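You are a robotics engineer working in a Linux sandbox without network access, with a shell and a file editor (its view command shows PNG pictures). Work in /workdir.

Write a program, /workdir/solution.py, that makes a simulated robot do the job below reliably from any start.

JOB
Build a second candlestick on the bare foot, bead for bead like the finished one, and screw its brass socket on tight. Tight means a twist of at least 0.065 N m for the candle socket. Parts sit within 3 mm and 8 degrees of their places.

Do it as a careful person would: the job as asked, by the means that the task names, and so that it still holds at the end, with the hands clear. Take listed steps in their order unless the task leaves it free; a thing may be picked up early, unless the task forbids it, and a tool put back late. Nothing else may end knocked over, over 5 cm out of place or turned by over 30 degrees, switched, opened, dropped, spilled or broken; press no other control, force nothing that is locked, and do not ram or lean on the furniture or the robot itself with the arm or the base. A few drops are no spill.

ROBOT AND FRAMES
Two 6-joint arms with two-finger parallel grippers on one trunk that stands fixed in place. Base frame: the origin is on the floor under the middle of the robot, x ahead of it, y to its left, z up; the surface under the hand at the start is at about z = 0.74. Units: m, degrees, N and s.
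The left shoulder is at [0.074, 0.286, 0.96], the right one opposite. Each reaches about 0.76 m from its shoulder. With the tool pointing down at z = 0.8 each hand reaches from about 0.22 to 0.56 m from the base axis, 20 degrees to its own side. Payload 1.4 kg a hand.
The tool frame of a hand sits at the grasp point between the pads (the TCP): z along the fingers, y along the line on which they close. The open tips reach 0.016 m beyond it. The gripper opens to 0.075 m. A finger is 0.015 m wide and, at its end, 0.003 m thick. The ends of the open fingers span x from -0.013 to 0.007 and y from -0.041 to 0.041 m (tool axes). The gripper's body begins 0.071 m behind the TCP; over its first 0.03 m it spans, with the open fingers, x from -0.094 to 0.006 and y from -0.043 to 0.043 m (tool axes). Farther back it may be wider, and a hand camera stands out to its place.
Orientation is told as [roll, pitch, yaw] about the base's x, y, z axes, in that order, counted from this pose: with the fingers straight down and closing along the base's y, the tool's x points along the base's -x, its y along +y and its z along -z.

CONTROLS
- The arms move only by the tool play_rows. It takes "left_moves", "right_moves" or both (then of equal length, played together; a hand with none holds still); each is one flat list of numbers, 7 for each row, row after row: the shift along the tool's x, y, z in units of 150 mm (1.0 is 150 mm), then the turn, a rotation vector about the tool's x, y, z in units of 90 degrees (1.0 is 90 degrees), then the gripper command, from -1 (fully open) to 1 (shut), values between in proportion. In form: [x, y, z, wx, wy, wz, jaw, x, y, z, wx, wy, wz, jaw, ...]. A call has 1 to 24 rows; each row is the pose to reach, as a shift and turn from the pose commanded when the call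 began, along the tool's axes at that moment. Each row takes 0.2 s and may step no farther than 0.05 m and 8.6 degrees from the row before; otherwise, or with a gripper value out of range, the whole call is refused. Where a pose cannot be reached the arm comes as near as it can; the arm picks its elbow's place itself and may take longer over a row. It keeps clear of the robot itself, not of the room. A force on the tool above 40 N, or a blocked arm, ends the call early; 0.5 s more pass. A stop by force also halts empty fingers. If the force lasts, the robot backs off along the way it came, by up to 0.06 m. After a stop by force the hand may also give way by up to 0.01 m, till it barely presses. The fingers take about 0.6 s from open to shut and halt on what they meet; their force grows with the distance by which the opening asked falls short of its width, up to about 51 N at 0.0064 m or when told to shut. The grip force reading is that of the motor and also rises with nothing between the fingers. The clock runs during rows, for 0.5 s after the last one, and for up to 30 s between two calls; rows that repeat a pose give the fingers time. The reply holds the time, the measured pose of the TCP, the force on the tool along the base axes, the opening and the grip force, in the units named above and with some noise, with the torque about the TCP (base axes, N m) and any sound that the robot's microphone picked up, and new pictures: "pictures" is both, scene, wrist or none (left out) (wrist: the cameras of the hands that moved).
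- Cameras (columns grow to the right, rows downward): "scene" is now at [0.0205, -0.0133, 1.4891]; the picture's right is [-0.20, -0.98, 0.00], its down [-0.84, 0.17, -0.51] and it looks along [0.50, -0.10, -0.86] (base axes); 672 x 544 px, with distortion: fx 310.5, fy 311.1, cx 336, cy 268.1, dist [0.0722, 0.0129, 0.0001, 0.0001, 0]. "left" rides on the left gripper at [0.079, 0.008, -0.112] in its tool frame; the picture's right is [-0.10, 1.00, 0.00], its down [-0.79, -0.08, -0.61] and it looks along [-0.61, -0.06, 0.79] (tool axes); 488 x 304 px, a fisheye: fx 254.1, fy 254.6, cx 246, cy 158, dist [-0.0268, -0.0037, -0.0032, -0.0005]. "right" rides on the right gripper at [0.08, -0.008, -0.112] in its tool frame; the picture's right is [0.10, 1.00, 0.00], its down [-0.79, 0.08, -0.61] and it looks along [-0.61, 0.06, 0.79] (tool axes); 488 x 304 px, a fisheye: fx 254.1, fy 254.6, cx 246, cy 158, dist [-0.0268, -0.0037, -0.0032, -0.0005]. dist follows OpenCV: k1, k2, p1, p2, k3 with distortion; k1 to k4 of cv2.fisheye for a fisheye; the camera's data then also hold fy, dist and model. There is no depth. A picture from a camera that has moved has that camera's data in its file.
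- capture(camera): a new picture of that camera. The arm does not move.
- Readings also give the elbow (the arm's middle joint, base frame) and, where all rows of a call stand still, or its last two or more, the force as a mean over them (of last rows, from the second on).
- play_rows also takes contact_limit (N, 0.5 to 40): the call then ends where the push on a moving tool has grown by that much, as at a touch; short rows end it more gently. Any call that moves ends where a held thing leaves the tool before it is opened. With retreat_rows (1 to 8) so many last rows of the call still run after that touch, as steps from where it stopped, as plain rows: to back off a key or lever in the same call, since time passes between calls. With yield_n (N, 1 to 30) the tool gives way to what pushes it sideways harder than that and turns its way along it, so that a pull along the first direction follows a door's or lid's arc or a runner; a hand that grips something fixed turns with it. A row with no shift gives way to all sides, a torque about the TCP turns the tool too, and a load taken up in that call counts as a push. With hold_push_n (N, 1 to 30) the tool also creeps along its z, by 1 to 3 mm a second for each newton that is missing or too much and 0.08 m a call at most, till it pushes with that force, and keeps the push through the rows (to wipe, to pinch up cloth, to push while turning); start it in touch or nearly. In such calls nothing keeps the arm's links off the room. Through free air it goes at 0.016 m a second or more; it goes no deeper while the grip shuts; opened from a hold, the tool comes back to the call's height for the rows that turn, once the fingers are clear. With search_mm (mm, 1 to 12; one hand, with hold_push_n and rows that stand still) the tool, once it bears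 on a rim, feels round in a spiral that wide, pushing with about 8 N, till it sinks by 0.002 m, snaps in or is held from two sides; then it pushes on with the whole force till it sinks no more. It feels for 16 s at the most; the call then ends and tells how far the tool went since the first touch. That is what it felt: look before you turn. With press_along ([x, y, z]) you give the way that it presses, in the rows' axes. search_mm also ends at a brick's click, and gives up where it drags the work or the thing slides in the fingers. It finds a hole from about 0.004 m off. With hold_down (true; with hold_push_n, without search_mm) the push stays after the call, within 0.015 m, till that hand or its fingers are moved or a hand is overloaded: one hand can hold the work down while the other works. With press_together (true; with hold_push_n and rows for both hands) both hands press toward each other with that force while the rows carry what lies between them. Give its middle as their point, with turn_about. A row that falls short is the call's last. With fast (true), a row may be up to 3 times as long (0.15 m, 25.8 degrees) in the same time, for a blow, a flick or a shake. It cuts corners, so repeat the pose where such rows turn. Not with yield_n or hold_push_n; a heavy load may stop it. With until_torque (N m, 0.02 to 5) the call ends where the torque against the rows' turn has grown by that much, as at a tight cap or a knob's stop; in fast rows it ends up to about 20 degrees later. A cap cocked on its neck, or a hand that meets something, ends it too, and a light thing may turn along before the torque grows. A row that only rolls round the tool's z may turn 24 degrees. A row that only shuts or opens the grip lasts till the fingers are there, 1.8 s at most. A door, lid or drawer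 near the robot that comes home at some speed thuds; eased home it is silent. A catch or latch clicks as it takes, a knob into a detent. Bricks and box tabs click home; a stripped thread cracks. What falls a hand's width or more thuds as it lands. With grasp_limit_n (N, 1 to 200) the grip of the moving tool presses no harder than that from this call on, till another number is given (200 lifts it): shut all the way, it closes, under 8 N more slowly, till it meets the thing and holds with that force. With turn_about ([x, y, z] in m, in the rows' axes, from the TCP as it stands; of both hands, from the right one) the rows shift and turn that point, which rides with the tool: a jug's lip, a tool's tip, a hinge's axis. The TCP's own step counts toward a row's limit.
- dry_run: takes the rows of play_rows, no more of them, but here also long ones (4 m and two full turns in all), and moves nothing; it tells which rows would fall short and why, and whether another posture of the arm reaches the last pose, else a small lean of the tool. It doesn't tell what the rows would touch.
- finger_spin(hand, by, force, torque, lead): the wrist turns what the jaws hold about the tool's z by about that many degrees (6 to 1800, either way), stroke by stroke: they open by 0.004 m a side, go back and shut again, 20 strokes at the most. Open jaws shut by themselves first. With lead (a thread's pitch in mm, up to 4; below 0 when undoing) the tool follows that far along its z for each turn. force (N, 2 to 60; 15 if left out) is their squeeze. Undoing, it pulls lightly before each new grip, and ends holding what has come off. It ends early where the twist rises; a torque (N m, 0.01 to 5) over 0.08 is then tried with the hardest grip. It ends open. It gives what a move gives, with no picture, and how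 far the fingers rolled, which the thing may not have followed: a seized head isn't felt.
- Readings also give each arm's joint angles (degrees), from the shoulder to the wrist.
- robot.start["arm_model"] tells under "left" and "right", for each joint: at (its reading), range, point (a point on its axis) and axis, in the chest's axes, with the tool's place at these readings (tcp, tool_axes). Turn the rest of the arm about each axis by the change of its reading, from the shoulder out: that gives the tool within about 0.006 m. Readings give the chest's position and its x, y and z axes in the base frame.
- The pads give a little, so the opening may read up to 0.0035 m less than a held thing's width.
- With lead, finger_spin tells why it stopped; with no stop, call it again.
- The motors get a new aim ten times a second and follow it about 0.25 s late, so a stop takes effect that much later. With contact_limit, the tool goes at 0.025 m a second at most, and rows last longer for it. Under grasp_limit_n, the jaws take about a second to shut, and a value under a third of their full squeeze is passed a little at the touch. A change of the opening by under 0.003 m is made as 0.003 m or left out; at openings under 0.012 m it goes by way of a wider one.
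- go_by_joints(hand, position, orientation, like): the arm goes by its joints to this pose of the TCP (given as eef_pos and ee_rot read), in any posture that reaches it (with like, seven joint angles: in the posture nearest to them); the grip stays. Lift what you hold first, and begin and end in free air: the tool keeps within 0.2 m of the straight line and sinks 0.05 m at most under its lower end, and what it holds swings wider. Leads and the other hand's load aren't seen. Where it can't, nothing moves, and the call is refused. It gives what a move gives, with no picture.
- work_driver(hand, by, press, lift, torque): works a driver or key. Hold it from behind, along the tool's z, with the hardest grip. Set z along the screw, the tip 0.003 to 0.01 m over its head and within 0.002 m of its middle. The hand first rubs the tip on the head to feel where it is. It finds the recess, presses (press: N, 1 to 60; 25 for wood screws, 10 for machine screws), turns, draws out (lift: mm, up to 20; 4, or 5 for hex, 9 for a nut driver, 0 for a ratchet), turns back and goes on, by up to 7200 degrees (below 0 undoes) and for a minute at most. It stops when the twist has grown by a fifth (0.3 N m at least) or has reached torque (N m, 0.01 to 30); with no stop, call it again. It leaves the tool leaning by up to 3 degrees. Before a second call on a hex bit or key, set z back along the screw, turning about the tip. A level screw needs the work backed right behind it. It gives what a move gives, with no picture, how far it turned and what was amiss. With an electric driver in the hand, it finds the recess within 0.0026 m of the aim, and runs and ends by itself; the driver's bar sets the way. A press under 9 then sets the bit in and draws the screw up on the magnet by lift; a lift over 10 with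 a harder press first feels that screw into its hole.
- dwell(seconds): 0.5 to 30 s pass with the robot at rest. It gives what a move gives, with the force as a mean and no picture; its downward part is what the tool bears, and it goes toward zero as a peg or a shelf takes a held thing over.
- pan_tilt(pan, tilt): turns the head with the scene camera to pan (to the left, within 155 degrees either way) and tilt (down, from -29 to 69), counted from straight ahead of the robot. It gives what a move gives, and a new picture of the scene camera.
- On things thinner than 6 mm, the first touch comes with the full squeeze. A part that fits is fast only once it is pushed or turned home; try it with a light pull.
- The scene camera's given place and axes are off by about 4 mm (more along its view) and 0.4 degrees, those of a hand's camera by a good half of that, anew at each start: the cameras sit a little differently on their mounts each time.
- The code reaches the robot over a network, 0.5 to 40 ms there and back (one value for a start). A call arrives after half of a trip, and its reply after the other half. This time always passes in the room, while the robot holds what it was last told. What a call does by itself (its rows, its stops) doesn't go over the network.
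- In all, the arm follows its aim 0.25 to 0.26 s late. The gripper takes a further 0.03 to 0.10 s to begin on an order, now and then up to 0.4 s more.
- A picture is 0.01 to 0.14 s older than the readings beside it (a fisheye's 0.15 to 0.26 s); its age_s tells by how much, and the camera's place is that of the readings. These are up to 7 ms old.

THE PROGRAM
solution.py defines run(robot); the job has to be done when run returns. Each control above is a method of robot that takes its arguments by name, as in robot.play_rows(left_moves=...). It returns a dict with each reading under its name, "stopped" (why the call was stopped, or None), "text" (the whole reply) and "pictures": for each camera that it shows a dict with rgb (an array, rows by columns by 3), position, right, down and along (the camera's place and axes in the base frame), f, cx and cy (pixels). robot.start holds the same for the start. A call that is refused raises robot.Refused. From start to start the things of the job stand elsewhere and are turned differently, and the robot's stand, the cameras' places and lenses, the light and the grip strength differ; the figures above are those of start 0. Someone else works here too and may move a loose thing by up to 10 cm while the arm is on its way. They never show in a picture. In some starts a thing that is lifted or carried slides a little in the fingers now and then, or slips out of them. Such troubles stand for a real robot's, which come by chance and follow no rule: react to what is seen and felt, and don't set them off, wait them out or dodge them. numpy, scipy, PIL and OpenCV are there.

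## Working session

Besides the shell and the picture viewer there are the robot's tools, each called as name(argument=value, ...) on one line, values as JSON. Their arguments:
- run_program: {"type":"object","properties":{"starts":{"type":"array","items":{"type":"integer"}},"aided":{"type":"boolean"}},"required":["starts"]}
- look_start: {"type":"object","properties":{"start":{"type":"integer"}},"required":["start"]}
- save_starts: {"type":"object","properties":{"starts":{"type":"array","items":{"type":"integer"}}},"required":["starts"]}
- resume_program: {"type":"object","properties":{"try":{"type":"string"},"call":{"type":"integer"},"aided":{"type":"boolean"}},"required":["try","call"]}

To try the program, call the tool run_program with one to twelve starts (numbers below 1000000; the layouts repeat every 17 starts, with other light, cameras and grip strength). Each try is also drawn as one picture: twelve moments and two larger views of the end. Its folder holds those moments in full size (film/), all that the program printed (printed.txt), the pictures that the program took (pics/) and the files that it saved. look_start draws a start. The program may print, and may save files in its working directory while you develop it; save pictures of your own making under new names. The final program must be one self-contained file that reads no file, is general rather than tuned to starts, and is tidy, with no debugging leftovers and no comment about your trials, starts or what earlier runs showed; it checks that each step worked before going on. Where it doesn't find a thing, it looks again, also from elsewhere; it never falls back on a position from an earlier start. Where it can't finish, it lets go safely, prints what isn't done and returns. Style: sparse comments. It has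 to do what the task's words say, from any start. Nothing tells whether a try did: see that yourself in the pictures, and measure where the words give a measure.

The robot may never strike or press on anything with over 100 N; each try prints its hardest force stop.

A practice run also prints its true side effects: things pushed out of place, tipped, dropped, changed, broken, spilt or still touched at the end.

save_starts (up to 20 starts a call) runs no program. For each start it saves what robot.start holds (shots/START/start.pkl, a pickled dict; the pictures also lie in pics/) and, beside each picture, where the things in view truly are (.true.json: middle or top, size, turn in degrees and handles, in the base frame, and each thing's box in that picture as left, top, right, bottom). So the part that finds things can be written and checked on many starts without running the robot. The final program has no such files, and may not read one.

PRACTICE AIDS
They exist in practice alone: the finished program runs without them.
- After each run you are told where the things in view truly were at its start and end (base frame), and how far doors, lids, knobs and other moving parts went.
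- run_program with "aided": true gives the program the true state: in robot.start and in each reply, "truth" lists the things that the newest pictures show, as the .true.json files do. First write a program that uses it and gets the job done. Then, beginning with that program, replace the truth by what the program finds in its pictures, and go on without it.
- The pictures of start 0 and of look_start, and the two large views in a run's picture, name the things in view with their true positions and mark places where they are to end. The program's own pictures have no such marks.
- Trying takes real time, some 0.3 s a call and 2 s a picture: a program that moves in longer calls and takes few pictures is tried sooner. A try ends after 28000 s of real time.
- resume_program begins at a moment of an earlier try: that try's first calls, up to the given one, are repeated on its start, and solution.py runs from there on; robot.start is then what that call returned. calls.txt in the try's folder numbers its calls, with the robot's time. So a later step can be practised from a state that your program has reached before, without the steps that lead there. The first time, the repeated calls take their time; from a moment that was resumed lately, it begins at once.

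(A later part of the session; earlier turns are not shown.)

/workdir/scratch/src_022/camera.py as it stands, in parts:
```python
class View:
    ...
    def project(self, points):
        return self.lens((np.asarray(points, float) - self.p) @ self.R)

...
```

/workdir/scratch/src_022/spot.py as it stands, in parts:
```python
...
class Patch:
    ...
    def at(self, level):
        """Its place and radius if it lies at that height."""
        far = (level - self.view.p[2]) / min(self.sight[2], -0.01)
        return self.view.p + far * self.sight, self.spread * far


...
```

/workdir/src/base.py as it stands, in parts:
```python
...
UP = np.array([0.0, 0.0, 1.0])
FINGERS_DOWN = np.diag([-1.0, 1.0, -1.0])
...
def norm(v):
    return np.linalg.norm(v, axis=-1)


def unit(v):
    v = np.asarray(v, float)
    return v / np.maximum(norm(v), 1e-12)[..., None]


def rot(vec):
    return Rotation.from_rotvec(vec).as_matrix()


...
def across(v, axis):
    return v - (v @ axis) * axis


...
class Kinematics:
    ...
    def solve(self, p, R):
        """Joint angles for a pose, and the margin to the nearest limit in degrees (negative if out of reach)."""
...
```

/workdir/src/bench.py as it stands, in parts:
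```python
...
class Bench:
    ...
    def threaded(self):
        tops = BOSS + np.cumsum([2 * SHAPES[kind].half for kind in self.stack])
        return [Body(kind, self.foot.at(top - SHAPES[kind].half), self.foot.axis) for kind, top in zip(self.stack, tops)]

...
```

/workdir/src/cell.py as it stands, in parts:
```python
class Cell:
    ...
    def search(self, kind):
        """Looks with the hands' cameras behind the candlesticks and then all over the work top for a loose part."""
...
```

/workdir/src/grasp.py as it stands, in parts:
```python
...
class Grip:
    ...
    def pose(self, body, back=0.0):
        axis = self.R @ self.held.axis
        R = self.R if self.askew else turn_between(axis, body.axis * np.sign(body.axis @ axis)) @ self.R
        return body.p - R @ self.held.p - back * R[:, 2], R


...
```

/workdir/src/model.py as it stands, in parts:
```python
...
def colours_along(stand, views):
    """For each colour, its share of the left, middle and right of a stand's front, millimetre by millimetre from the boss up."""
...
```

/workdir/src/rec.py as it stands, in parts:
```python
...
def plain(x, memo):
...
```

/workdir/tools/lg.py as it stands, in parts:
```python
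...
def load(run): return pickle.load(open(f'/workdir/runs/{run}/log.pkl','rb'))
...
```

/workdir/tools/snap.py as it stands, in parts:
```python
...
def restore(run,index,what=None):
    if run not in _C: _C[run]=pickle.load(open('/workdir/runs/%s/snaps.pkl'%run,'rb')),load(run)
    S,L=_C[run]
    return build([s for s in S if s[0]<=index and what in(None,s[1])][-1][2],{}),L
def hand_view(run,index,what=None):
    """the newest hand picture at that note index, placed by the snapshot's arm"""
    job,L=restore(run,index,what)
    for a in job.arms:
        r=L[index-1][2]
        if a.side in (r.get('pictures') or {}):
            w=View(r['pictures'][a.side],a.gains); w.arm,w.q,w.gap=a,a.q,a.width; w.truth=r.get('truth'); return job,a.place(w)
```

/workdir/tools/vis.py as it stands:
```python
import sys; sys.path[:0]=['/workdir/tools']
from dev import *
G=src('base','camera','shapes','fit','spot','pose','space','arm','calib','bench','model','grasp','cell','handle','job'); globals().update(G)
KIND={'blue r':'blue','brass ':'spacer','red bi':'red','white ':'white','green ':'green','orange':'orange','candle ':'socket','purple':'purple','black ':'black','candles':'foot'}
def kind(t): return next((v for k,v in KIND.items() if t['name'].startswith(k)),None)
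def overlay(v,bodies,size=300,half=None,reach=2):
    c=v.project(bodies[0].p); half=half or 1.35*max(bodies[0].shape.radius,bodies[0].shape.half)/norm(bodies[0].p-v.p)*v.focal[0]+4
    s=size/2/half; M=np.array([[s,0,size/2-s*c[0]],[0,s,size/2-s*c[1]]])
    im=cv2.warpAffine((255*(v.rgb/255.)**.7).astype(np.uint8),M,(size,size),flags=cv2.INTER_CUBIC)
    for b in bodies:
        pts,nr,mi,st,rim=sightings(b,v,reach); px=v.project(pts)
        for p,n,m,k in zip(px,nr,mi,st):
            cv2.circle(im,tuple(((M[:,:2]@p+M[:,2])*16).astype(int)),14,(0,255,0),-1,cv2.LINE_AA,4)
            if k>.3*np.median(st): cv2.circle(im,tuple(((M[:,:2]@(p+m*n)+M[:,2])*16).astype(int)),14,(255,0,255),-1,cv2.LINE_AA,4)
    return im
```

View /workdir/runs/025_start8/film.png

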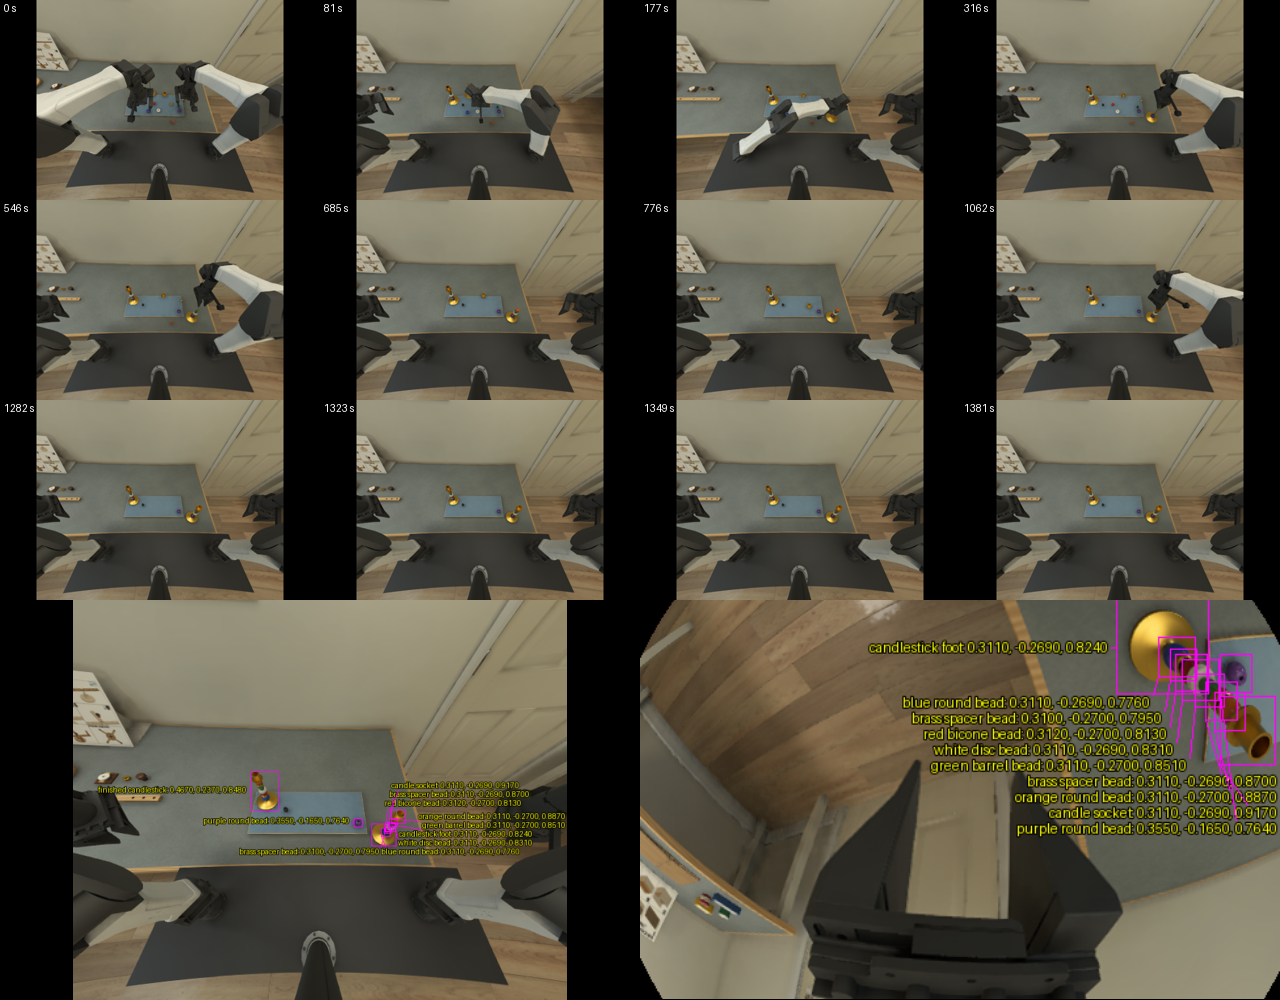

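```bash
cd /workdir && sed -n '/^\[30[0-9] /,/^\[33[0-9] /p' runs/025_start8/notes.txt | cut -c1-130 | head -12; grep -B8 'is not on the rod' runs/025_start8/notes.txt | cut -c1-170; cat > scratch/h3.py <<'EOF'
import sys; sys.path.insert(0,'/workdir/tools')
from snap import *
import re
ims=[]
run='025_start8'
idx=[int(m[1]) for m in (re.match(r'\[(\d+) \d+s\] shown',l) for l in open('runs/%s/notes.txt'%run)) if m][-2:]
for i in idx:
    job,v=hand_view(run,i,'shown'); ims.append(overlay(v,job.bench.threaded()[::-1],450,60))
    sh=colours_along(job.bench.foot,[v]); print(sh['brass'][130:180].T.round(0).astype(int))
    hsv=cv2.cvtColor(v.light,cv2.COLOR_RGB2HSV); px=v.project(job.bench.threaded()[-1].at(.005)).astype(int); print(hsv[px[1],px[0]-12:px[0]+13:3].T)
cv2.imwrite('scratch/m.png',np.hstack(ims)[...,::-1])
EOF
python3 scratch/h3.py; sed -n 1,60p src/spot.py
```

```text
[305 699s] examined socket 2 [ 0.514 -0.037  0.769] 2.2014 0.4673 vs [-1.3 -1.1 -0.1] t0
[305 699s] grip socket right 0 False 0.042 0.8901 1.0355
[308 709s] hover [0.483 0.597 0.064] 0.6131
[311 714s] at grip [-2.5  7.5 -1.3]
[312 718s] closed 0.0059 0.028 17.8
[315 723s] TROUBLE the fingers missed the socket part 
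[323 742s] examined socket 2 [ 0.53  -0.032  0.76 ] 8.1351 0.7414 vs [-2.  -0.2 -0. ] t9
[323 742s] grip socket right 20 False 0.042 0.3818 4.7353
[326 748s] hover [0.463 0.302 0.037] 0.9019
[329 753s] at grip [ 2.4  0.9 -0.4]
[330 756s] closed 0.0277 0.028 16.1
[477 1116s] stroke [0.06 0.08 0.05 0.08 0.05 0.1  0.08 0.06 0.02 0.02] 0.0271 [1.5 1.5 6.2] dz 94 yaw 195 t0 foot [0.312, -0.27] 95
[492 1156s] stroke [0.05 0.08 0.07 0.06 0.04 0.02 0.06 0.05 0.02 0.07] 0.0274 [ 2.1 -0.1  7.1] dz 94 yaw 356 t0 foot [0.312, -0.269] 95
[507 1194s] stroke [0.07 0.04 0.1  0.05 0.09 0.06 0.04 0.1  0.05 0.03] 0.0267 [ 2.3 -0.7  5.9] dz 93 yaw 156 t0 foot [0.311, -0.269] 95
[521 1232s] stroke [0.03 0.04 0.09 0.05 0.07 0.07 0.06 0.01 0.14 0.27] 0.0274 [2.3 0.2 6.7] dz 93 yaw 337 t0 foot [0.311, -0.269] 94
[526 1242s] rod [-1.4  0.6 -0. ] 0.828 vs [-1.6 -0.3  0.1] t0
[526 1242s] shown [0.75  0.727 0.542 1.    0.786 0.273 0.    0.079]
[529 1251s] rod [-1.1 -0.   0. ] 0.7945 vs [-2.7 -0.3  0.1] t0
[529 1251s] shown [0.5   1.    0.542 1.    0.75  1.    0.455 0.026]
[529 1251s] TROUBLE the socket part is not on the rod 
[[0 0 0 0 0 0 0 0 0 0 0 0 0 0 1 0 0 0 0 0 0 0 0 1 1 0 0 0 0 0 0 0 0 0 0 0 0 0 0 0 0 0 0 0 0 0 0 0 0 0]
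 [0 0 0 0 0 0 1 1 1 1 1 1 1 1 1 1 1 1 1 1 1 1 1 1 1 1 1 1 1 1 1 1 1 1 1 1 1 1 1 1 1 1 1 1 1 0 0 0 0 0]
 [0 0 0 0 0 1 1 1 1 1 1 1 1 1 1 1 1 1 1 1 1 1 1 1 1 1 1 1 1 1 1 1 1 1 1 1 1 1 1 1 1 1 1 1 0 0 0 0 0 0]]
[[35.233 24.871 33.349 36.136 38.575 39.96  42.053 42.554 41.742]
 [ 0.094  0.128  0.704  0.938  0.877  0.796  0.724  0.708  0.711]
 [ 0.212  0.22   0.216  0.237  0.241  0.266  0.303  0.337  0.357]]
[[0 0 0 0 0 0 0 0 0 0 0 0 0 1 0 0 0 0 0 0 0 0 0 0 0 0 0 0 0 0 0 0 0 0 0 0 0 0 0 0 0 0 0 0 0 0 0 0 0 0]
 [0 0 0 0 0 0 1 1 1 1 1 1 1 1 1 1 1 1 1 1 1 1 1 1 1 1 1 1 1 1 1 1 1 1 1 1 1 1 1 1 1 1 1 1 1 0 0 0 1 1]
 [0 0 0 0 0 0 0 0 0 1 1 1 1 1 1 1 1 1 1 1 1 1 1 1 1 1 1 1 1 1 1 1 1 1 1 1 1 1 1 1 1 1 1 1 1 0 0 1 1 0]]
[[41.56  32.2   35.17  36.204 36.769 35.934 36.379 35.282 34.423]
 [ 0.079  0.257  0.689  0.868  0.88   0.894  0.923  0.92   0.945]
 [ 0.187  0.212  0.332  0.337  0.328  0.324  0.32   0.308  0.27 ]]


def white_balance(views):
    """Gains that make the work top a neutral grey."""
    grid = np.stack(np.meshgrid(np.arange(0.25, 0.8, 0.01), np.arange(-0.35, 0.4, 0.01), [TABLE]), -1).reshape(-1, 3)
    colours = []
    for view in views:
        pixels = view.project(grid)
        seen = view.shows(pixels, 30)
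        for hull in view.covered:
            seen &= depth_inside(hull, pixels) < -10
        colours.append(view.rgb[pixels[seen, 1].astype(int), pixels[seen, 0].astype(int)] / 255 + 1e-3)
    colours = np.vstack(colours)
    blueness = np.log(colours[:, 2] / colours[:, 0])
    return 0.4 / np.median(colours[blueness < np.percentile(blueness, 20) + 0.1], 0)


def colour_masks(view):
    if not hasattr(view, 'masks'):
        light = cv2.GaussianBlur(view.light, (0, 0), 0.6)
        hue, sat, value = np.moveaxis(cv2.cvtColor(light, cv2.COLOR_RGB2HSV), -1, 0)
        free = np.ones(hue.shape, np.uint8)
        for hull in view.covered:
            cv2.fillConvexPoly(free, np.round(hull).astype(np.int32), 0)
        view.free = (cv2.erode(free, np.ones((5, 5))) > 0) & view.shows(np.indices(hue.shape[::-1]).T, 1)
        red = np.where(view.free, light[..., 0], np.median(light[view.free, 0]))
        ground = cv2.medianBlur(np.uint8(np.clip(red * 200, 1, 255)), 121 if view.fisheye else 41) / 200
        view.masks = {name: (np.abs((hue - centre + 180) % 360 - 180) < spread) & (sat > least) & (value > 0.07)
                      for name, (centre, spread, least, _) in COLOURS.items() if centre is not None}
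        view.masks['white'] = (light[..., 0] > 1.27 * ground) & (sat < 0.22)
        view.masks['black'] = (value < 0.56 * ground) & (sat < 0.45) & view.free
        view.masks['board'] = (np.abs(hue - 215) < 16) & (sat > 0.15) & (sat < 0.42) & (value > 0.25)
        view.masks['table'] = (sat < 0.2) & (value > 0.26)
    return view.masks


class Patch:
    """A solid patch of colour: the rays to its hull, the ray to its middle and its radius as an angle."""

    def __init__(self, view, hull, whole):
        self.view, self.rays, self.whole = view, view.rays(hull), whole
        sight = unit(self.rays.mean(0))
        flat = np.array(frame_of(sight))
        outline = np.float32(1000 * self.rays @ flat.T / (self.rays @ sight)[:, None])
        moments, (_, sides, _) = cv2.moments(outline), cv2.minAreaRect(outline)
        self.sight = unit(sight + np.array([moments['m10'], moments['m01']]) / moments['m00'] / 1000 @ flat)
        self.spread = math.sqrt(moments['m00'] / math.pi) / 1000 + 0.5 / view.focal[0]
        self.squat = min(sides) > 0.3 * max(sides)

    def at(self, level):
        """Its place and radius if it lies at that height."""
        far = (level - self.view.p[2]) / min(self.sight[2], -0.01)
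        return self.view.p + far * self.sight, self.spread * far


def patches(view, mask):
    size = 5 if view.fisheye else 3
    kernel = cv2.getStructuringElement(cv2.MORPH_ELLIPSE, (size, size))
    filled = np.zeros(mask.shape, np.uint8)
    closed = cv2.morphologyEx(mask.astype(np.uint8), cv2.MORPH_CLOSE, kernel)
```

View /workdir/scratch/m.png

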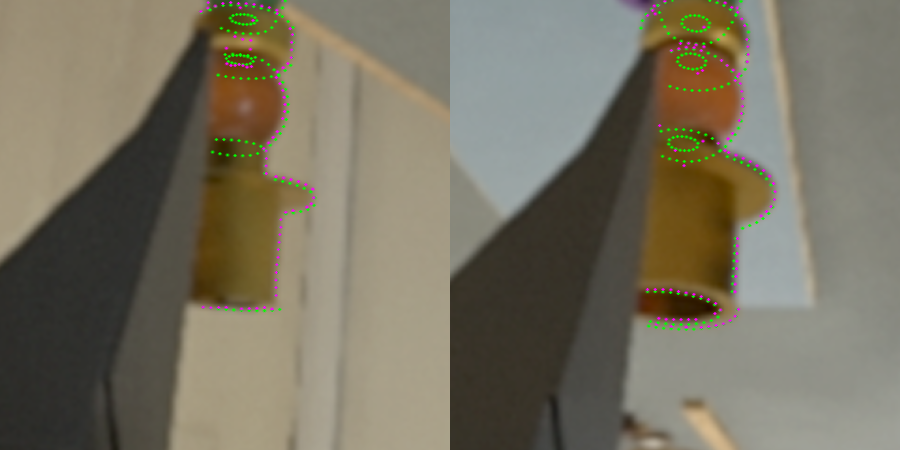

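```bash
cd /workdir && cat > tools/tr.py <<'EOF'
# trace of calls: tr.py RUN first last
import sys; sys.path.insert(0,'/workdir/tools')
from snap import *
L=load(sys.argv[1])
for i in range(int(sys.argv[2]),int(sys.argv[3])):
    name,kw,r,_=L[i]
    s='left' if 'left_moves' in kw or kw.get('hand')=='left' else 'right'
    if s+'_eef_pos' not in r: print(i,name); continue
    rows=np.array(kw.get(s+'_moves',[0]*7)).reshape(-1,7)
    print(i+1,name[:4],s[0],len(rows),(rows[-1,:3]*150).round(1),np.array(r[s+'_eef_pos']),r[s+'_joint angles'],'F',r[s+'_ft_force'],'w',r[s+'_grip_width'],(r['stopped'] or '')[:50],r.get('sound',''))
EOF
python3 tools/tr.py 025_start8 306 314; grep -B6 -A3 'out of reach' runs/025_start3/notes.txt | cut -c1-150;  grep -B6 -A3 'left the tool' runs/025_start[46]/notes.txt | cut -c25-160
```

```text
307 play r 22 [ -5.2 -42.  -27.8] [ 0.513 -0.032  0.832] [25.9, 65.7, 0.0, 37.3, 77.1, 89.7, 106.2] F [4.2, 2.4, -1.0] w 0.0416  
308 play r 1 [0. 0. 0.] [ 0.513 -0.032  0.832] [25.9, 65.7, 0.0, 37.3, 77.1, 89.7, 106.2] F [4.6, 2.2, -1.4] w 0.0416  
309 play r 11 [-3.1 -0.4 79. ] [ 0.528 -0.029  0.792] [25.4, 66.6, 0.0, 44.9, 65.2, 89.2, 106.6] F [2.1, 1.0, 3.4] w 0.0416  
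310 play r 3 [  3.3  -8.2 -15.6] [ 0.521 -0.031  0.792] [25.8, 66.5, 0.0, 45.0, 66.7, 90.3, 106.4] F [5.0, 1.1, 1.5] w 0.0416  
311 play r 3 [ 6.1 -8.5 17.1] [ 0.52  -0.031  0.788] [25.8, 66.6, 0.0, 45.6, 66.2, 90.2, 106.4] F [2.7, -0.9, 2.8] w 0.0419  
312 play r 7 [0. 0. 0.] [ 0.512 -0.032  0.791] [25.8, 66.0, 0.0, 46.1, 67.7, 89.4, 106.0] F [1.8, 0.5, 3.5] w 0.0059  
313 play r 5 [ -7.5  17.5 -27.4] [ 0.514 -0.034  0.792] [25.6, 65.8, 0.0, 46.2, 67.6, 89.5, 106.0] F [-1.1, -0.3, -0.2] w 0.0059  
314 play r 4 [0. 0. 0.] [ 0.514 -0.034  0.792] [25.7, 65.8, 0.0, 46.1, 67.6, 89.6, 106.0] F [2.5, 1.0, -0.7] w 0.0422  
[321 742s] dipped [ 0.6  0.9 10.9] true [ 0.  1. 11.] t4/0
[322 746s] lowered true [ 1.  0. 69.] t1/0
[328 757s] rod [ 0.214  0.614 -0.022] 0.8627 vs [-2.7  1.3  0.1] t0
[328 757s] shown [0.75  0.727 0.667 1.    0.857]
[335 776s] examined spacer 2 [ 0.249 -0.173  0.751] 34.4242 0.5013 vs [-2.4  1.9  0. ] t34
[335 776s] grip spacer left 60 False 0.034 5.8434 11.2838
[337 781s] TROUBLE the right arm was stopped: out of reach 
[346 807s] examined spacer 2 [ 0.248 -0.173  0.751] 29.0656 0.5459 vs [-2.9  2.2  0. ] t34
[346 807s] TROUBLE there is no way to take the spacer part 
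[354 830s] examined spacer 2 [ 0.249 -0.173  0.751] 37.1796 0.5237 vs [-2.5  2.  -0.1] t34
t-[350 831s] grip socket right 0 False 0.042 0.0912 0.1813
t-[353 840s] hover [0.227 0.121 0.053] 0.6445
t-[356 845s] at grip [6.1 3.6 3.7]
t-[357 848s] closed 0.0275 0.028 15.3
t-[359 852s] held [-7.5  0.  10.8] -0.0852 0.0021 [0.61, 0.59] 0.0275 vs [-0.7  5.2  0.7] t0
t-[359 852s] range right -88.6336 111.3664
t:[361 856s] TROUBLE the right arm was stopped: stopped in row 12 (right hand): the held thing left the tool; the commanded pose is now 
t-[368 875s] examined socket 2 [ 0.459 -0.318  0.759] 105.6495 0.6956 vs [0.5 2.9 0.1] t106
t-[368 875s] grip socket right 90 False 0.042 0.9988 11.5605
t-[371 881s] hover [ 0.191 -0.081  0.046] 0.7584

t-[404 944s] down [-1.5 -2.  -0.4] vs [-2.5 -1.1 -0.4] t1
t-[412 962s] examined socket 1 [ 0.329 -0.002  0.759] 0.0023 0.9004 vs [-1.9 -1.   0. ] t0
t-[412 962s] grip socket left 0 False 0.042 0.0241 0.1423
t-[415 970s] hover [-0.53   0.244  0.021] 0.5893
t-[418 976s] at grip [-1.4 -0.5  0.1]
t-[419 979s] closed 0.0273 0.028 15.2
t:[421 982s] TROUBLE the left arm was stopped: stopped in row 10 (left hand): the held thing left the tool; the commanded pose is now th
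t-[426 995s] examined socket 1 [ 0.331 -0.008  0.759] 0.0094 0.8138 vs [-1.5 -3.6 -0.1] t0
t-[426 995s] grip socket left 0 False 0.042 0.0413 0.09
t-[432 1012s] hover [0.2 2.2 0. ] 0.6212
```

```bash
cd /workdir && cat > scratch/g1.py <<'EOF'
import sys,re,glob; sys.path.insert(0,'/workdir/tools')
from snap import *
rows=[]
for f in sorted(glob.glob('runs/02[45]*/notes.txt')):
    run=f.split('/')[1]
    if run=='024_start0': continue
    L=load(run)
    for l in open(f):
        m=re.match(r'\[(\d+) \d+s\] (\w+) (.*)',l)
        if not m: continue
        if m[2]=='grip': kind,side,lean=m[3].split()[:3]
        if m[2]=='hover': h=int(m[1])
        if m[2]=='at':
            e=np.array(re.search(r'\[(.*)\]',m[3])[1].split(),float); g=int(m[1])
            pos=lambda i:np.array(L[i][2][side+'_eef_pos'])
            R=Rotation.from_euler('xyz',L[g-1][2][side+'_ee_rot'],degrees=True).as_matrix()@FINGERS_DOWN
            goal=pos(g-1)-R@e/1000
            q=np.delete(np.array(L[h][2][side+'_joint angles']),2); qh=np.delete(np.array(L[h-1][2][side+'_joint angles']),2)
            out=unit(across(goal-[.06,.3 if side=='left' else -.3,0],UP)); F=np.array([out,np.cross(UP,out),UP]).T
            rows.append((run[2:],h,kind,side[0],lean,((pos(h-1)+.045*R[:,2]-goal)@F*1000).round(0),((pos(h)-goal)@F*1000).round(0),(R@e@F).round(0),(q-qh).round(0),int(q[2])))
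E=np.array([r[6] for r in rows]); print(len(rows),E.mean(0),E.std(0)); E=np.array([r[5] for r in rows]); print('hover',E.mean(0),E.std(0));E=np.array([r[7] for r in rows]); print('final',E.mean(0),E.std(0))
for r in rows:
    if norm(r[6])>4 or norm(r[7])>3: print(*r)
EOF
python3 scratch/g1.py
```

```text
108 [-0.593 -0.111 -0.852] [2.055 2.079 1.804]
hover [ 0.324  0.333 -0.25 ] [2.738 2.802 2.207]
final [-0.259 -0.074 -0.148] [1.646 1.095 1.275]
4_start3 240 green r 20 [0. 4. 1.] [-5.  2.  6.] [-5.  1.  5.] [-1.  6. -0. -5. -0. -2.] 91
4_start4 56 foot r 30 [-1. -1. -3.] [-3. -4. -3.] [-0. -0. -0.] [-0.  8. -4. -3.  0.  0.] 62
4_start4 181 red l 50 [  1.   4. -16.] [ 4.  7. -6.] [ 4.  3. -3.] [-2.  8. -9. -0. -2. -2.] 111
4_start4 269 white l -30 [-4.  6. -2.] [ 2.  1. -3.] [ 1.  1. -3.] [  3.  17. -11.   6.   8.   8.] 109
4_start4 492 spacer r 40 [ 2.  1. -0.] [-1.  1. -3.] [-2.  1. -3.] [  2.  10. -11.   0.   1.   2.] 40
4_start5 419 spacer r 0 [-0. -1.  2.] [-2.  4. -2.] [-0.  0.  0.] [ 0.  5.  3. -7. -0.  0.] 78
4_start5 447 orange r 50 [ 0.  3. -3.] [-2.  3. -2.] [-1. -0. -1.] [ -0.  10. -14.   3.  -0.   0.] 66
5_start0 156 red l 0 [-1. -3. -2.] [ 1. -4.  0.] [-1.  0. -1.] [ 0.  3.  4. -7.  0.  0.] 43
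5_start0 276 orange l 0 [-1. -4.  0.] [ 1. -3.  1.] [ 3. -2.  2.] [-0.  3.  4. -7. -0.  0.] 47
5_start0 331 socket l 0 [-2.  1. -1.] [-2. -1. -1.] [-5. -0. -2.] [ 0.  4.  3. -7.  0.  0.] 79
5_start3 92 blue r 90 [ 2.  3. -0.] [-4. -2. -1.] [ 1. -1.  0.] [ -1.   4.   7. -11.   0.  -1.] 125
5_start3 252 white l -50 [-2. -0.  1.] [-3. -2. -2.] [1. 0. 1.] [ 2.  7.  3. -9. -0.  2.] 117
5_start3 468 socket r 0 [ 3. -0.  1.] [-3.  4. -2.] [1. 1. 1.] [ 1.  5.  4. -9. -1.  0.] 106
5_start4 68 foot r 30 [ 1.  2. -2.] [ 1. -2. -4.] [0. 1. 0.] [-1.  8. -5. -3.  0. -1.] 62
5_start4 122 spacer r 20 [ 4.  5. -1.] [ 5.  0. -0.] [ 1.  1. -1.] [-1.  8. -6. -3.  0. -0.] 47
5_start4 231 green r 0 [-1. -3. -0.] [-4.  1. -3.] [-0. -1.  0.] [ 0.  4.  4. -8. -1.  0.] 69
5_start4 286 spacer r 0 [ 4.  1. -2.] [-1.  3. -2.] [3. 2. 1.] [ 0.  4.  3. -7.  0.  0.] 78
5_start4 322 orange r 0 [-0.  1.  1.] [-3.  1. -2.] [-3.  0. -1.] [-1.  5.  2. -7. -1. -1.] 57
5_start4 353 socket r 0 [ 1. -0. -1.] [-3.  4. -7.] [-6.  3. -4.] [ 0.  3.  6. -8. -0.  0.] 50
5_start4 391 socket r 40 [ 2. -2. -1.] [-1.  4. -2.] [0. 1. 0.] [ 1.  4.  4. -8.  0.  1.] 82
5_start6 94 blue r 0 [-7.  4. -0.] [-2. -3. -2.] [-1. -1.  0.] [-1.  6.  2. -8.  1.  0.] 90
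5_start6 113 blue l 0 [ 1. -1.  2.] [-2. -3. -1.] [-4. -0. -3.] [ 0.  4.  4. -8.  0.  0.] 80
5_start6 144 spacer l 0 [-0.  1.  0.] [-1. -4. -2.] [ 2. -1.  2.] [ 0.  3.  5. -8. -0. -0.] 56
5_start6 244 green l 0 [-3. -5. -2.] [-1. -4. -4.] [-5. -1. -4.] [ 0.  3.  5. -8.  0. -0.] 41
5_start6 298 spacer r 40 [ 2.  2. -3.] [-1. -1. -3.] [ 1. -3.  3.] [  2.   9. -10.   0.   2.   2.] 48
5_start6 365 orange l 0 [ 3. -2.  2.] [-2.  2. -3.] [1. 0. 2.] [-0.  5.  3. -7.  0. -0.] 80
5_start6 394 socket r 10 [-1.  2. -3.] [-0.  1. -3.] [-3. -0. -2.] [ 0.  5.  1. -6.  0. -0.] 63
5_start6 415 socket l 0 [2. 0. 0.] [-2. -3. -3.] [ 1. -1. -0.] [ 1.  4.  5. -8.  1.  0.] 80
5_start7 70 foot r 20 [-2.  1. -3.] [-4.  1. -5.] [-1. -1. -2.] [ 0.  6.  1. -6.  0.  0.] 73
5_start7 226 green r -10 [-2.  2.  2.] [-1. -5.  1.] [ 0. -3.  0.] [-1.  2.  6. -8.  0. -1.] 40
5_start7 319 socket r 20 [-0. -4.  2.] [-2.  4. -3.] [-1.  2. -1.] [ 1.  6. -1. -4. -1.  0.] 50
5_start8 98 blue r 0 [ 8.  4. -4.] [-2. -2. -3.] [ 1. -1.  0.] [-1.  2.  7. -7. -1.  0.] 48
5_start8 308 socket r 0 [ 1. -3.  0.] [14. -7.  6.] [ 6. -5.  2.] [ -0.   1.   8. -12.  -0.   0.] 44
5_start8 346 socket r 0 [ 1.  1. -0.] [-0.  1. -1.] [-3. -1. -2.] [ 0.  4.  4. -8.  0.  0.] 81
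```

```bash
cd /workdir && cat scratch/d3.py | head -40; grep -E 'spacer' runs/025_start3/notes.txt | cut -c1-120 | head -24; grep -B9 -A3 'not to be seen' runs/025_start6/notes.txt | cut -c1-150; grep -B3 -A2 'a foot is not' runs/025_start7/notes.txt | cut -c1-150; python3 tools/tr.py 025_start3 333 337 | cut -c1-200
```

```text
import sys; sys.path.insert(0,'/workdir/tools')
from snap import *
def why(job,arm,q,skip=()):
    c,r=arm.balls(q); c=c[0]; low=.012
    o=job.other(arm); oc,orr=o.balls(o.q)
    big=lambda p:np.ones(p.shape[:-1])
    out=[('base',Obstacles([],None,big).room(c[None],r)[0]),('ground',(c[:,2]-BOARD-low-r).min()),('other',Obstacles([],(oc[0],orr),big).room(c[None],r)[0])]
    for p in job.bench.posts(low,low+.01,skip): out.append((np.round(p[:4],3).tolist(),Obstacles([p],None,big).room(c[None],r)[0]))
    return [(a,round(float(b),4)) for a,b in sorted(out,key=lambda x:x[1])[:2]]
if __name__=='__main__':
    job,L=restore('024_start0',300,'held'); arm=job.arms[1]
    print([(b.kind,b.p) for b in job.bench.things])
    down=set_down_pose(arm,job.bench,arm.held,job.spots_for(arm.carried()),[]); p,R=down[1:]
    goal=arm.kin.solve(p+.04*UP,R)[0]; print(down[:2],arm.q,goal,why(job,arm,arm.q),why(job,arm,goal))
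    print(job.room(arm)(between(arm.q,goal,.03)))
    job,L=restore('024_start3',362,'TROUBLE'); arm=job.arms[0]
    print([(b.kind,b.p) for b in job.bench.things],arm.q,arm.kin.pose(arm.q)[0],why(job,arm,arm.q),why(job,arm,arm.home))
    print(job.room(arm)(between(arm.q,arm.home,.03)))
[56 128s] model ['blue', 'spacer', 'red', 'white', 'green', 'spacer', 'orange'] 0.6818
[163 360s] examined spacer 2 [ 0.249 -0.173  0.751] 37.0558 0.5164 vs [-3.   1.5  0.3] t35
[163 360s] TROUBLE there is no way to take the spacer part 
[173 393s] examined spacer 2 [ 0.249 -0.173  0.751] 35.3182 0.5969 vs [-3.5  1.8  0. ] t35
[173 393s] TROUBLE there is no way to take the spacer part 
[181 417s] examined spacer 2 [ 0.249 -0.173  0.751] 33.3646 0.604 vs [-3.1  2.1 -0.3] t35
[181 417s] TROUBLE there is no way to take the spacer part 
[189 443s] examined spacer 2 [ 0.249 -0.173  0.751] 33.2282 0.7088 vs [-3.4  2.3 -0.1] t35
[189 443s] TROUBLE there is no way to take the spacer part 
[194 456s] examined spacer 1 [ 0.366 -0.057  0.755] 0.0001 0.7712 vs [-2.2  1.7  0.5] t0
[194 456s] grip spacer right 0 False 0.04 0.0925 0.3266
[335 776s] examined spacer 2 [ 0.249 -0.173  0.751] 34.4242 0.5013 vs [-2.4  1.9  0. ] t34
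[335 776s] grip spacer left 60 False 0.034 5.8434 11.2838
[346 807s] examined spacer 2 [ 0.248 -0.173  0.751] 29.0656 0.5459 vs [-2.9  2.2  0. ] t34
[346 807s] TROUBLE there is no way to take the spacer part 
[354 830s] examined spacer 2 [ 0.249 -0.173  0.751] 37.1796 0.5237 vs [-2.5  2.  -0.1] t34
[354 830s] TROUBLE there is no way to take the spacer part 
[361 851s] examined spacer 2 [ 0.248 -0.174  0.751] 36.003 0.569 vs [-2.7  1.   0.4] t34
[361 851s] grip spacer left 60 False 0.04 4.1999 9.8845
[386 922s] examined spacer 1 [ 0.372 -0.031  0.755] 0.0004 0.7492 vs [-2.8  2.2  0.5] t0
[386 922s] grip spacer right 0 False 0.04 0.1832 0.9202
[266 615s] shown [0.643 0.727 0.708 1.    0.857]
[270 627s] searched [0.644 0.127 0.834] ['orange', 'socket', 'purple', 'black']
[272 631s] searched [0.421 0.296 0.824] ['orange', 'socket', 'purple', 'black']
[274 635s] searched [0.28 0.3 ] ['orange', 'socket', 'purple', 'black']
[276 642s] searched [0.5 0.3] ['orange', 'socket', 'purple', 'black']
[279 650s] searched [0.28 0.  ] ['orange', 'socket', 'purple', 'black']
[281 655s] searched [0.5 0. ] ['orange', 'socket', 'purple', 'black']
[285 667s] searched [ 0.28 -0.3 ] ['orange', 'socket', 'purple', 'black']
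[287 670s] searched [ 0.5 -0.3] ['orange', 'socket', 'purple', 'black']
[287 670s] TROUBLE the spacer part is not to be seen 
[292 686s] examined spacer 1 [0.573 0.014 0.755] 0.0019 0.8631 vs [-0.9 -1.2  0.5] t0
[292 686s] grip spacer right 40 False 0.04 1.3119 5.7825
[298 704s] hover [-0.49  -0.68  -0.093] 0.7768
[79 193s] held [ 7.6  0.2 28.2] 19.9179 -0.0011 [0.95, 0.95] 0.0051 vs [-0.8 -1.8 -1.6] t1
[80 197s] down [-7.3 -2.4  0.2] vs [-0.2 -3.2 -0.8] t2
[89 216s] stand [ 0.318 -0.321  0.82 ] 5.2038 0.0414 
[89 216s] TROUBLE a foot is not where it was seen 
[95 230s] stand [ 0.25  -0.371  0.824] 0.6116 0.6721 vs [-1.1 -1.6  0.2] t0
[99 240s] examined blue 1 [ 0.292 -0.224  0.754] 0.0018 0.5354 vs [-1.4 -1.1  0. ] t0
334 play r 17 [16.8  9.3 36.3] [ 0.231 -0.172  0.784] [45.2, 18.7, 0.0, 134.3, 32.5, 91.8, -35.5] F [-1.8, -2.4, 0.4] w 0.0747  
335 play r 1 [0. 0. 0.] [ 0.231 -0.172  0.784] [45.2, 18.7, 0.0, 134.2, 32.5, 91.9, -35.4] F [-1.8, -2.6, 1.7] w 0.0747  
336 play r 24 [ 237.6  -78.8 -155.3] [ 0.23  -0.171  0.785] [45.4, 18.6, 0.0, 134.2, 32.6, 91.6, -35.5] F [2.9, 1.5, -3.5] w 0.0747  
337 go_b r 1 [0 0 0] [ 0.23  -0.172  0.784] [45.3, 18.7, 0.0, 134.2, 32.5, 91.8, -35.5] F [0.6, 0.3, -0.4] w 0.0747  
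```

```bash
cd /workdir && cat src/space.py; cat > scratch/h4.py <<'EOF'
import sys; sys.path.insert(0,'/workdir/tools')
from snap import *
L=load('025_start3'); name,kw,r,_=L[335]; print(r['text'][:600]); print(np.array(kw['right_moves']).reshape(-1,7)[:4].round(3))
job,L=restore('025_start3',335,'grip'); a=job.arms[1]; print(a.q,a.aim,a.kin.limits.T)
EOF
python3 scratch/h4.py
```

```text
# a finger's sections from its end to its root: z, x of its back, thickness; its front lies at x = 0.007
FINGER = np.array([(0.016, -0.002, 0.003), (0.006, -0.009, 0.006), (-0.004, -0.016, 0.010),
                   (-0.017, -0.030, 0.016), (-0.034, -0.048, 0.025), (-0.056, -0.088, 0.035)])


def hand_blocks(gap):
    """Corners of convex blocks, in tool axes, that hide things from the hand's camera."""
    blocks = [[(x, y, z) for x in (-0.1, 0.008) for y in (-0.06, 0.06) for z in (-0.066, -0.1)]]
    for side in (-1, 1):
        sections = [[(x, side * (gap / 2 + y), z) for x in (0.007, back) for y in (0, thick)] for z, back, thick in FINGER]
        blocks += [sum(sections[:3], []), sum(sections[2:], [])]
    return [np.array(block) for block in blocks]


def hand_balls(gap):
    """Balls (x, y, z, radius) in tool axes that cover the fingers, the gripper's body and its camera."""
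    balls = []
    for z, back, thick in FINGER:
        front, z = 0.007 - thick / 2, min(z, FINGER_END - thick / 2)
        for x in np.linspace(back, front, 2 + int((front - back) / thick / 1.2)):
            balls += [(x, side * (gap + thick) / 2, z, thick / 2) for side in (-1, 1)]
    balls += [(x, y, -0.088, 0.019) for x in (-0.078, -0.044, -0.011) for y in (-0.045, -0.015, 0.015, 0.045)]
    balls += [(-0.044, 0, z, 0.036) for z in (-0.115, -0.145, -0.175)] + [(-0.082, 0, -0.11, 0.02)]
    balls += [(x, 0, -0.127, 0.012) for x in (0.0, 0.02, 0.04, 0.06)] + [(0.084, 0, -0.118, 0.022)]
    return np.array(balls)


def load_balls(body):
    if body.kind != 'foot':
        return np.append(body.p, body.shape.size)[None]
    return np.array([[*p, 0.011] for p in body.ring(0.039, -0.077)[::4]] + [[*body.at(h), 0.018] for h in (-0.066, -0.04, -0.01)])


def arm_balls(kin, q, gap, load=None):
    """Centres (poses, balls, 3) and radii of balls that cover an arm from the elbow on."""
    p, R, (elbow, upper, lower, forward) = kin.chain(np.atleast_2d(q))
    hand = hand_balls(gap) if load is None else np.vstack([hand_balls(gap), load])
    links = [elbow + (upper - elbow) * t for t in np.linspace(0, 1, 7)]
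    links += [lower + 0.07 * forward, (upper + lower) / 2 + 0.045 * forward]
    centres = np.concatenate([np.stack(links, 1), p[:, None] + hand[:, :3] @ R.transpose(0, 2, 1)], 1)
    return centres, np.concatenate([np.full(len(links), 0.042), hand[:, 3]])


class Obstacles:
    """Upright cylinders (x, y, top, radius, margin), the other arm's balls, the ground and the robot's own trunk."""

    def __init__(self, posts, balls, over_ground):
        self.posts, self.balls, self.over_ground = np.array(posts, float).reshape(-1, 5), balls, over_ground

    def room(self, centres, radii):
        """Clearance beyond the margins, for each pose."""
        x, y, z = np.moveaxis(centres, -1, 0)
        gaps = np.minimum(self.over_ground(centres), np.maximum(x - 0.155, z - 0.905))
        gaps = np.minimum(gaps, np.hypot(x + 0.03, y) - 0.09)
        for side in (-0.3, 0.3):
            gaps = np.minimum(gaps, np.maximum(np.hypot(x - 0.06, y - side) - 0.07, z - 1.03))
        for px, py, top, radius, margin in self.posts:
            out, over = np.hypot(x - px, y - py) - radius, z - top
            gaps = np.minimum(gaps, np.where((out > 0) & (over > 0), np.hypot(out, over), np.maximum(out, over)) - margin)
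        room = (gaps - radii).min(-1)
        if self.balls is not None:
            others, sizes = self.balls
            big, large = radii > 0.004, sizes > 0.004
            a, b = centres[:, big], others[large]
            apart = np.sqrt(np.maximum((a ** 2).sum(-1)[..., None] + (b ** 2).sum(-1) - 2 * a @ b.T, 0))
            room = np.minimum(room, (apart - radii[big, None] - sizes[large]).min((1, 2)) - 0.015)
        return room


JOINT_LEVER = np.array([0.40, 0.35, 0.33, 0.24, 0.17, 0.10]) * math.pi / 180


def between(a, b, step):
    count = 1 + int(norm((b - a) * JOINT_LEVER) / step)
    return a + (b - a) * np.linspace(0, 1, count + 1)[:, None]


class Route:
    """Looks for joint waypoints from a to b that keep room(q) above spare; near the ends their own room will do."""

    def __init__(self, kin, a, b, room, spare):
        self.kin, self.ends, self.room, self.spare = kin, np.array([a, b]), room, spare
        self.short = np.minimum(room(self.ends) - spare, 0) - 0.0005
        self.rng = np.random.default_rng()

    def free_part(self, a, b):
        """The steps from a towards b as far as they are free, and whether they arrive."""
        steps = between(a, b, 0.012)
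        near = np.clip(1.5 - norm((steps[:, None] - self.ends) * JOINT_LEVER) / 0.04, 0, 1)
        blocked = self.room(steps[1:]) < self.spare + (self.short * near[1:]).min(1)
        return (steps[:blocked.argmax() + 1], False) if blocked.any() else (steps, True)

    def guess(self, near):
        """A pose to try: one with the hand shifted from that given, mostly upward, or one with its joints shaken."""
        while True:
            if self.rng.random() < 0.6:
                p, R = self.kin.pose(near)
                q, margin = self.kin.solve(p + self.rng.normal([-0.02, 0, 0.06], 0.07), rot(self.rng.normal(0, 0.25, 3)) @ R)
            else:
                q, margin = near + self.rng.normal(size=6) * [20, 15, 20, 20, 10, 25], 90
            if margin > 2 and q[2] > 30 and ((q > self.kin.limits[:, 0] + 3) & (q < self.kin.limits[:, 1] - 3)).all():
                return q

    def grow(self, tries):
        """Grows a tree of ways from each end till they meet."""
        trees = [[[end]] for end in self.ends]
        for turn in range(tries):
            target = self.guess(trees[turn % 2][self.rng.integers(len(trees[turn % 2]))][-1])
            for tree in trees[::1 - turn % 2 * 2]:
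                way = tree[norm((np.array([way[-1] for way in tree]) - target) * JOINT_LEVER).argmin()]
                steps, arrived = self.free_part(way[-1], target)
                if len(steps) < 3 and not arrived:
                    break
                target = steps[-1 if arrived else -2]
                tree.append(way + [target])
            if arrived:
                return trees[0][-1] + trees[1][-1][-2::-1]
        return None

    def shorten(self, way):
        for _ in range(50):
            i, j = sorted(self.rng.choice(len(way) - 1, 2, replace=False))
            a, b = (way[k] + (way[k + 1] - way[k]) * self.rng.random() for k in (i, j))
            if self.free_part(a, b)[1]:
                way = way[:i + 1] + [a, b] + way[j + 1:]
        return way


def find_way(kin, a, b, room, spares=(0.012, 0.0)):
    """Joint waypoints from a to b: the straight way if it is free, else a way round with as much to spare as can be found."""
    if Route(kin, a, b, room, 0.0).free_part(a, b)[1]:
        return [a, b]
    for spare in spares:
        route = Route(kin, a, b, room, spare)
        ways = [route.shorten(way) for way in itertools.islice(iter(lambda: route.grow(400), None), 3)]
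        if ways:
            return min(ways, key=lambda way: norm(np.diff(way, axis=0) * JOINT_LEVER).sum())
    return None
time: 780.4
left_eef_pos: [0.2166, 0.4764, 1.0036]
left_ee_rot: [-0.8, -10.5, 30.1]
left_ft_force: [0.4, 0.1, 0.1]
left_torque: [0.03, -0.02, 0.04]
left_grip_width: 0.0477
left_finger_force: 0.0
left_joint angles: [-48.0, -7.5, 0.0, 105.2, 72.5, 86.0, -17.6]
left_elbow: [0.0499, 0.2891, 1.2221]
right_eef_pos: [0.2299, -0.171, 0.7848]
right_ee_rot: [1.8, 5.3, 81.0]
right_ft_force: [2.9, 1.5, -3.5]
right_torque: [-0.02, -0.08, -0.04]
right_grip_width: 0.0747
right_finger_force: 0.1
right_joint angles: [45.4, 18.6, 0.0, 134.2, 32.6, 91.6, -35.5]
right_elbow: [0.1329, -0.2259, 1.2101]
right hand o
[[ 0.001  0.018 -0.006 -0.006 -0.007 -0.005 -1.   ]
 [ 0.002  0.036 -0.011 -0.011 -0.013 -0.01  -1.   ]
 [ 0.003  0.054 -0.017 -0.017 -0.02  -0.015 -1.   ]
 [-0.007  0.079 -0.066 -0.017 -0.031 -0.035 -1.   ]]
[ 45.006  19.071 134.456  32.283  91.687 -35.462] [ 45.481  19.638 133.353  33.47   93.034 -34.924] [[-148.  -88.    2.  -88.    2. -118.]
 [ 173.  118.  175.   88.  178.  118.]]
```

```bash
cd /workdir && cat > scratch/h4.py <<'EOF'
import sys; sys.path.insert(0,'/workdir/tools')
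from snap import *
L=load('025_start3'); name,kw,r,_=L[335]; print(r['text'][570:1200], r['stopped'])
job,L=restore('025_start3',335,'grip'); a=job.arms[1]
p0,R0=a.plain.pose(a.aim)
for row in np.array(kw['right_moves']).reshape(-1,7):
    p=p0+R0@row[:3]*.15; R=R0@rot(row[3:6]*math.pi/2); q,m=a.plain.solve(p,R); print(p,q.round(0),round(m))
EOF
python3 scratch/h4.py | cut -c1-300 | head -16
```

```text
 -0.2259, 1.2101]
right hand out of reach, approached as far as the arm can: row 4 (row 4: the arm would meet the robot's body; short by 0.008 m and 2.0 degrees)
right joints allow a turn about the tool's z of: [170.0, 0.0]
chest position: [-0.0, 0.0002, 0.96]
chest axes: [[1.0, 0.0, 0.0], [0.0, 1.0, 0.0], [0.0, 0.0, 1.0]]
head pan, tilt: [0.0, 57.9] None
[ 0.229 -0.173  0.785] [ 46.  19. 134.  33.  92. -35.] 41
[ 0.227 -0.173  0.786] [ 46.  18. 134.  33.  92. -36.] 41
[ 0.224 -0.172  0.787] [ 46.  18. 135.  33.  91. -36.] 40
[ 0.221 -0.169  0.794] [ 47.  15. 135.  34.  90. -37.] 40
[ 0.231 -0.164  0.797] [ 46.  15. 134.  34.  90. -37.] 41
[ 0.236 -0.161  0.817] [ 44.  11. 133.  38.  89. -39.] 42
[ 0.246 -0.169  0.85 ] [ 40.   5. 131.  44.  87. -43.] 44
[ 0.251 -0.182  0.881] [ 35.  -2. 128.  51.  84. -49.] 37
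[ 0.257 -0.196  0.899] [ 31.  -5. 127.  55.  82. -51.] 33
[ 0.264 -0.21   0.907] [ 26.  -5. 126.  56.  82. -48.] 32
```

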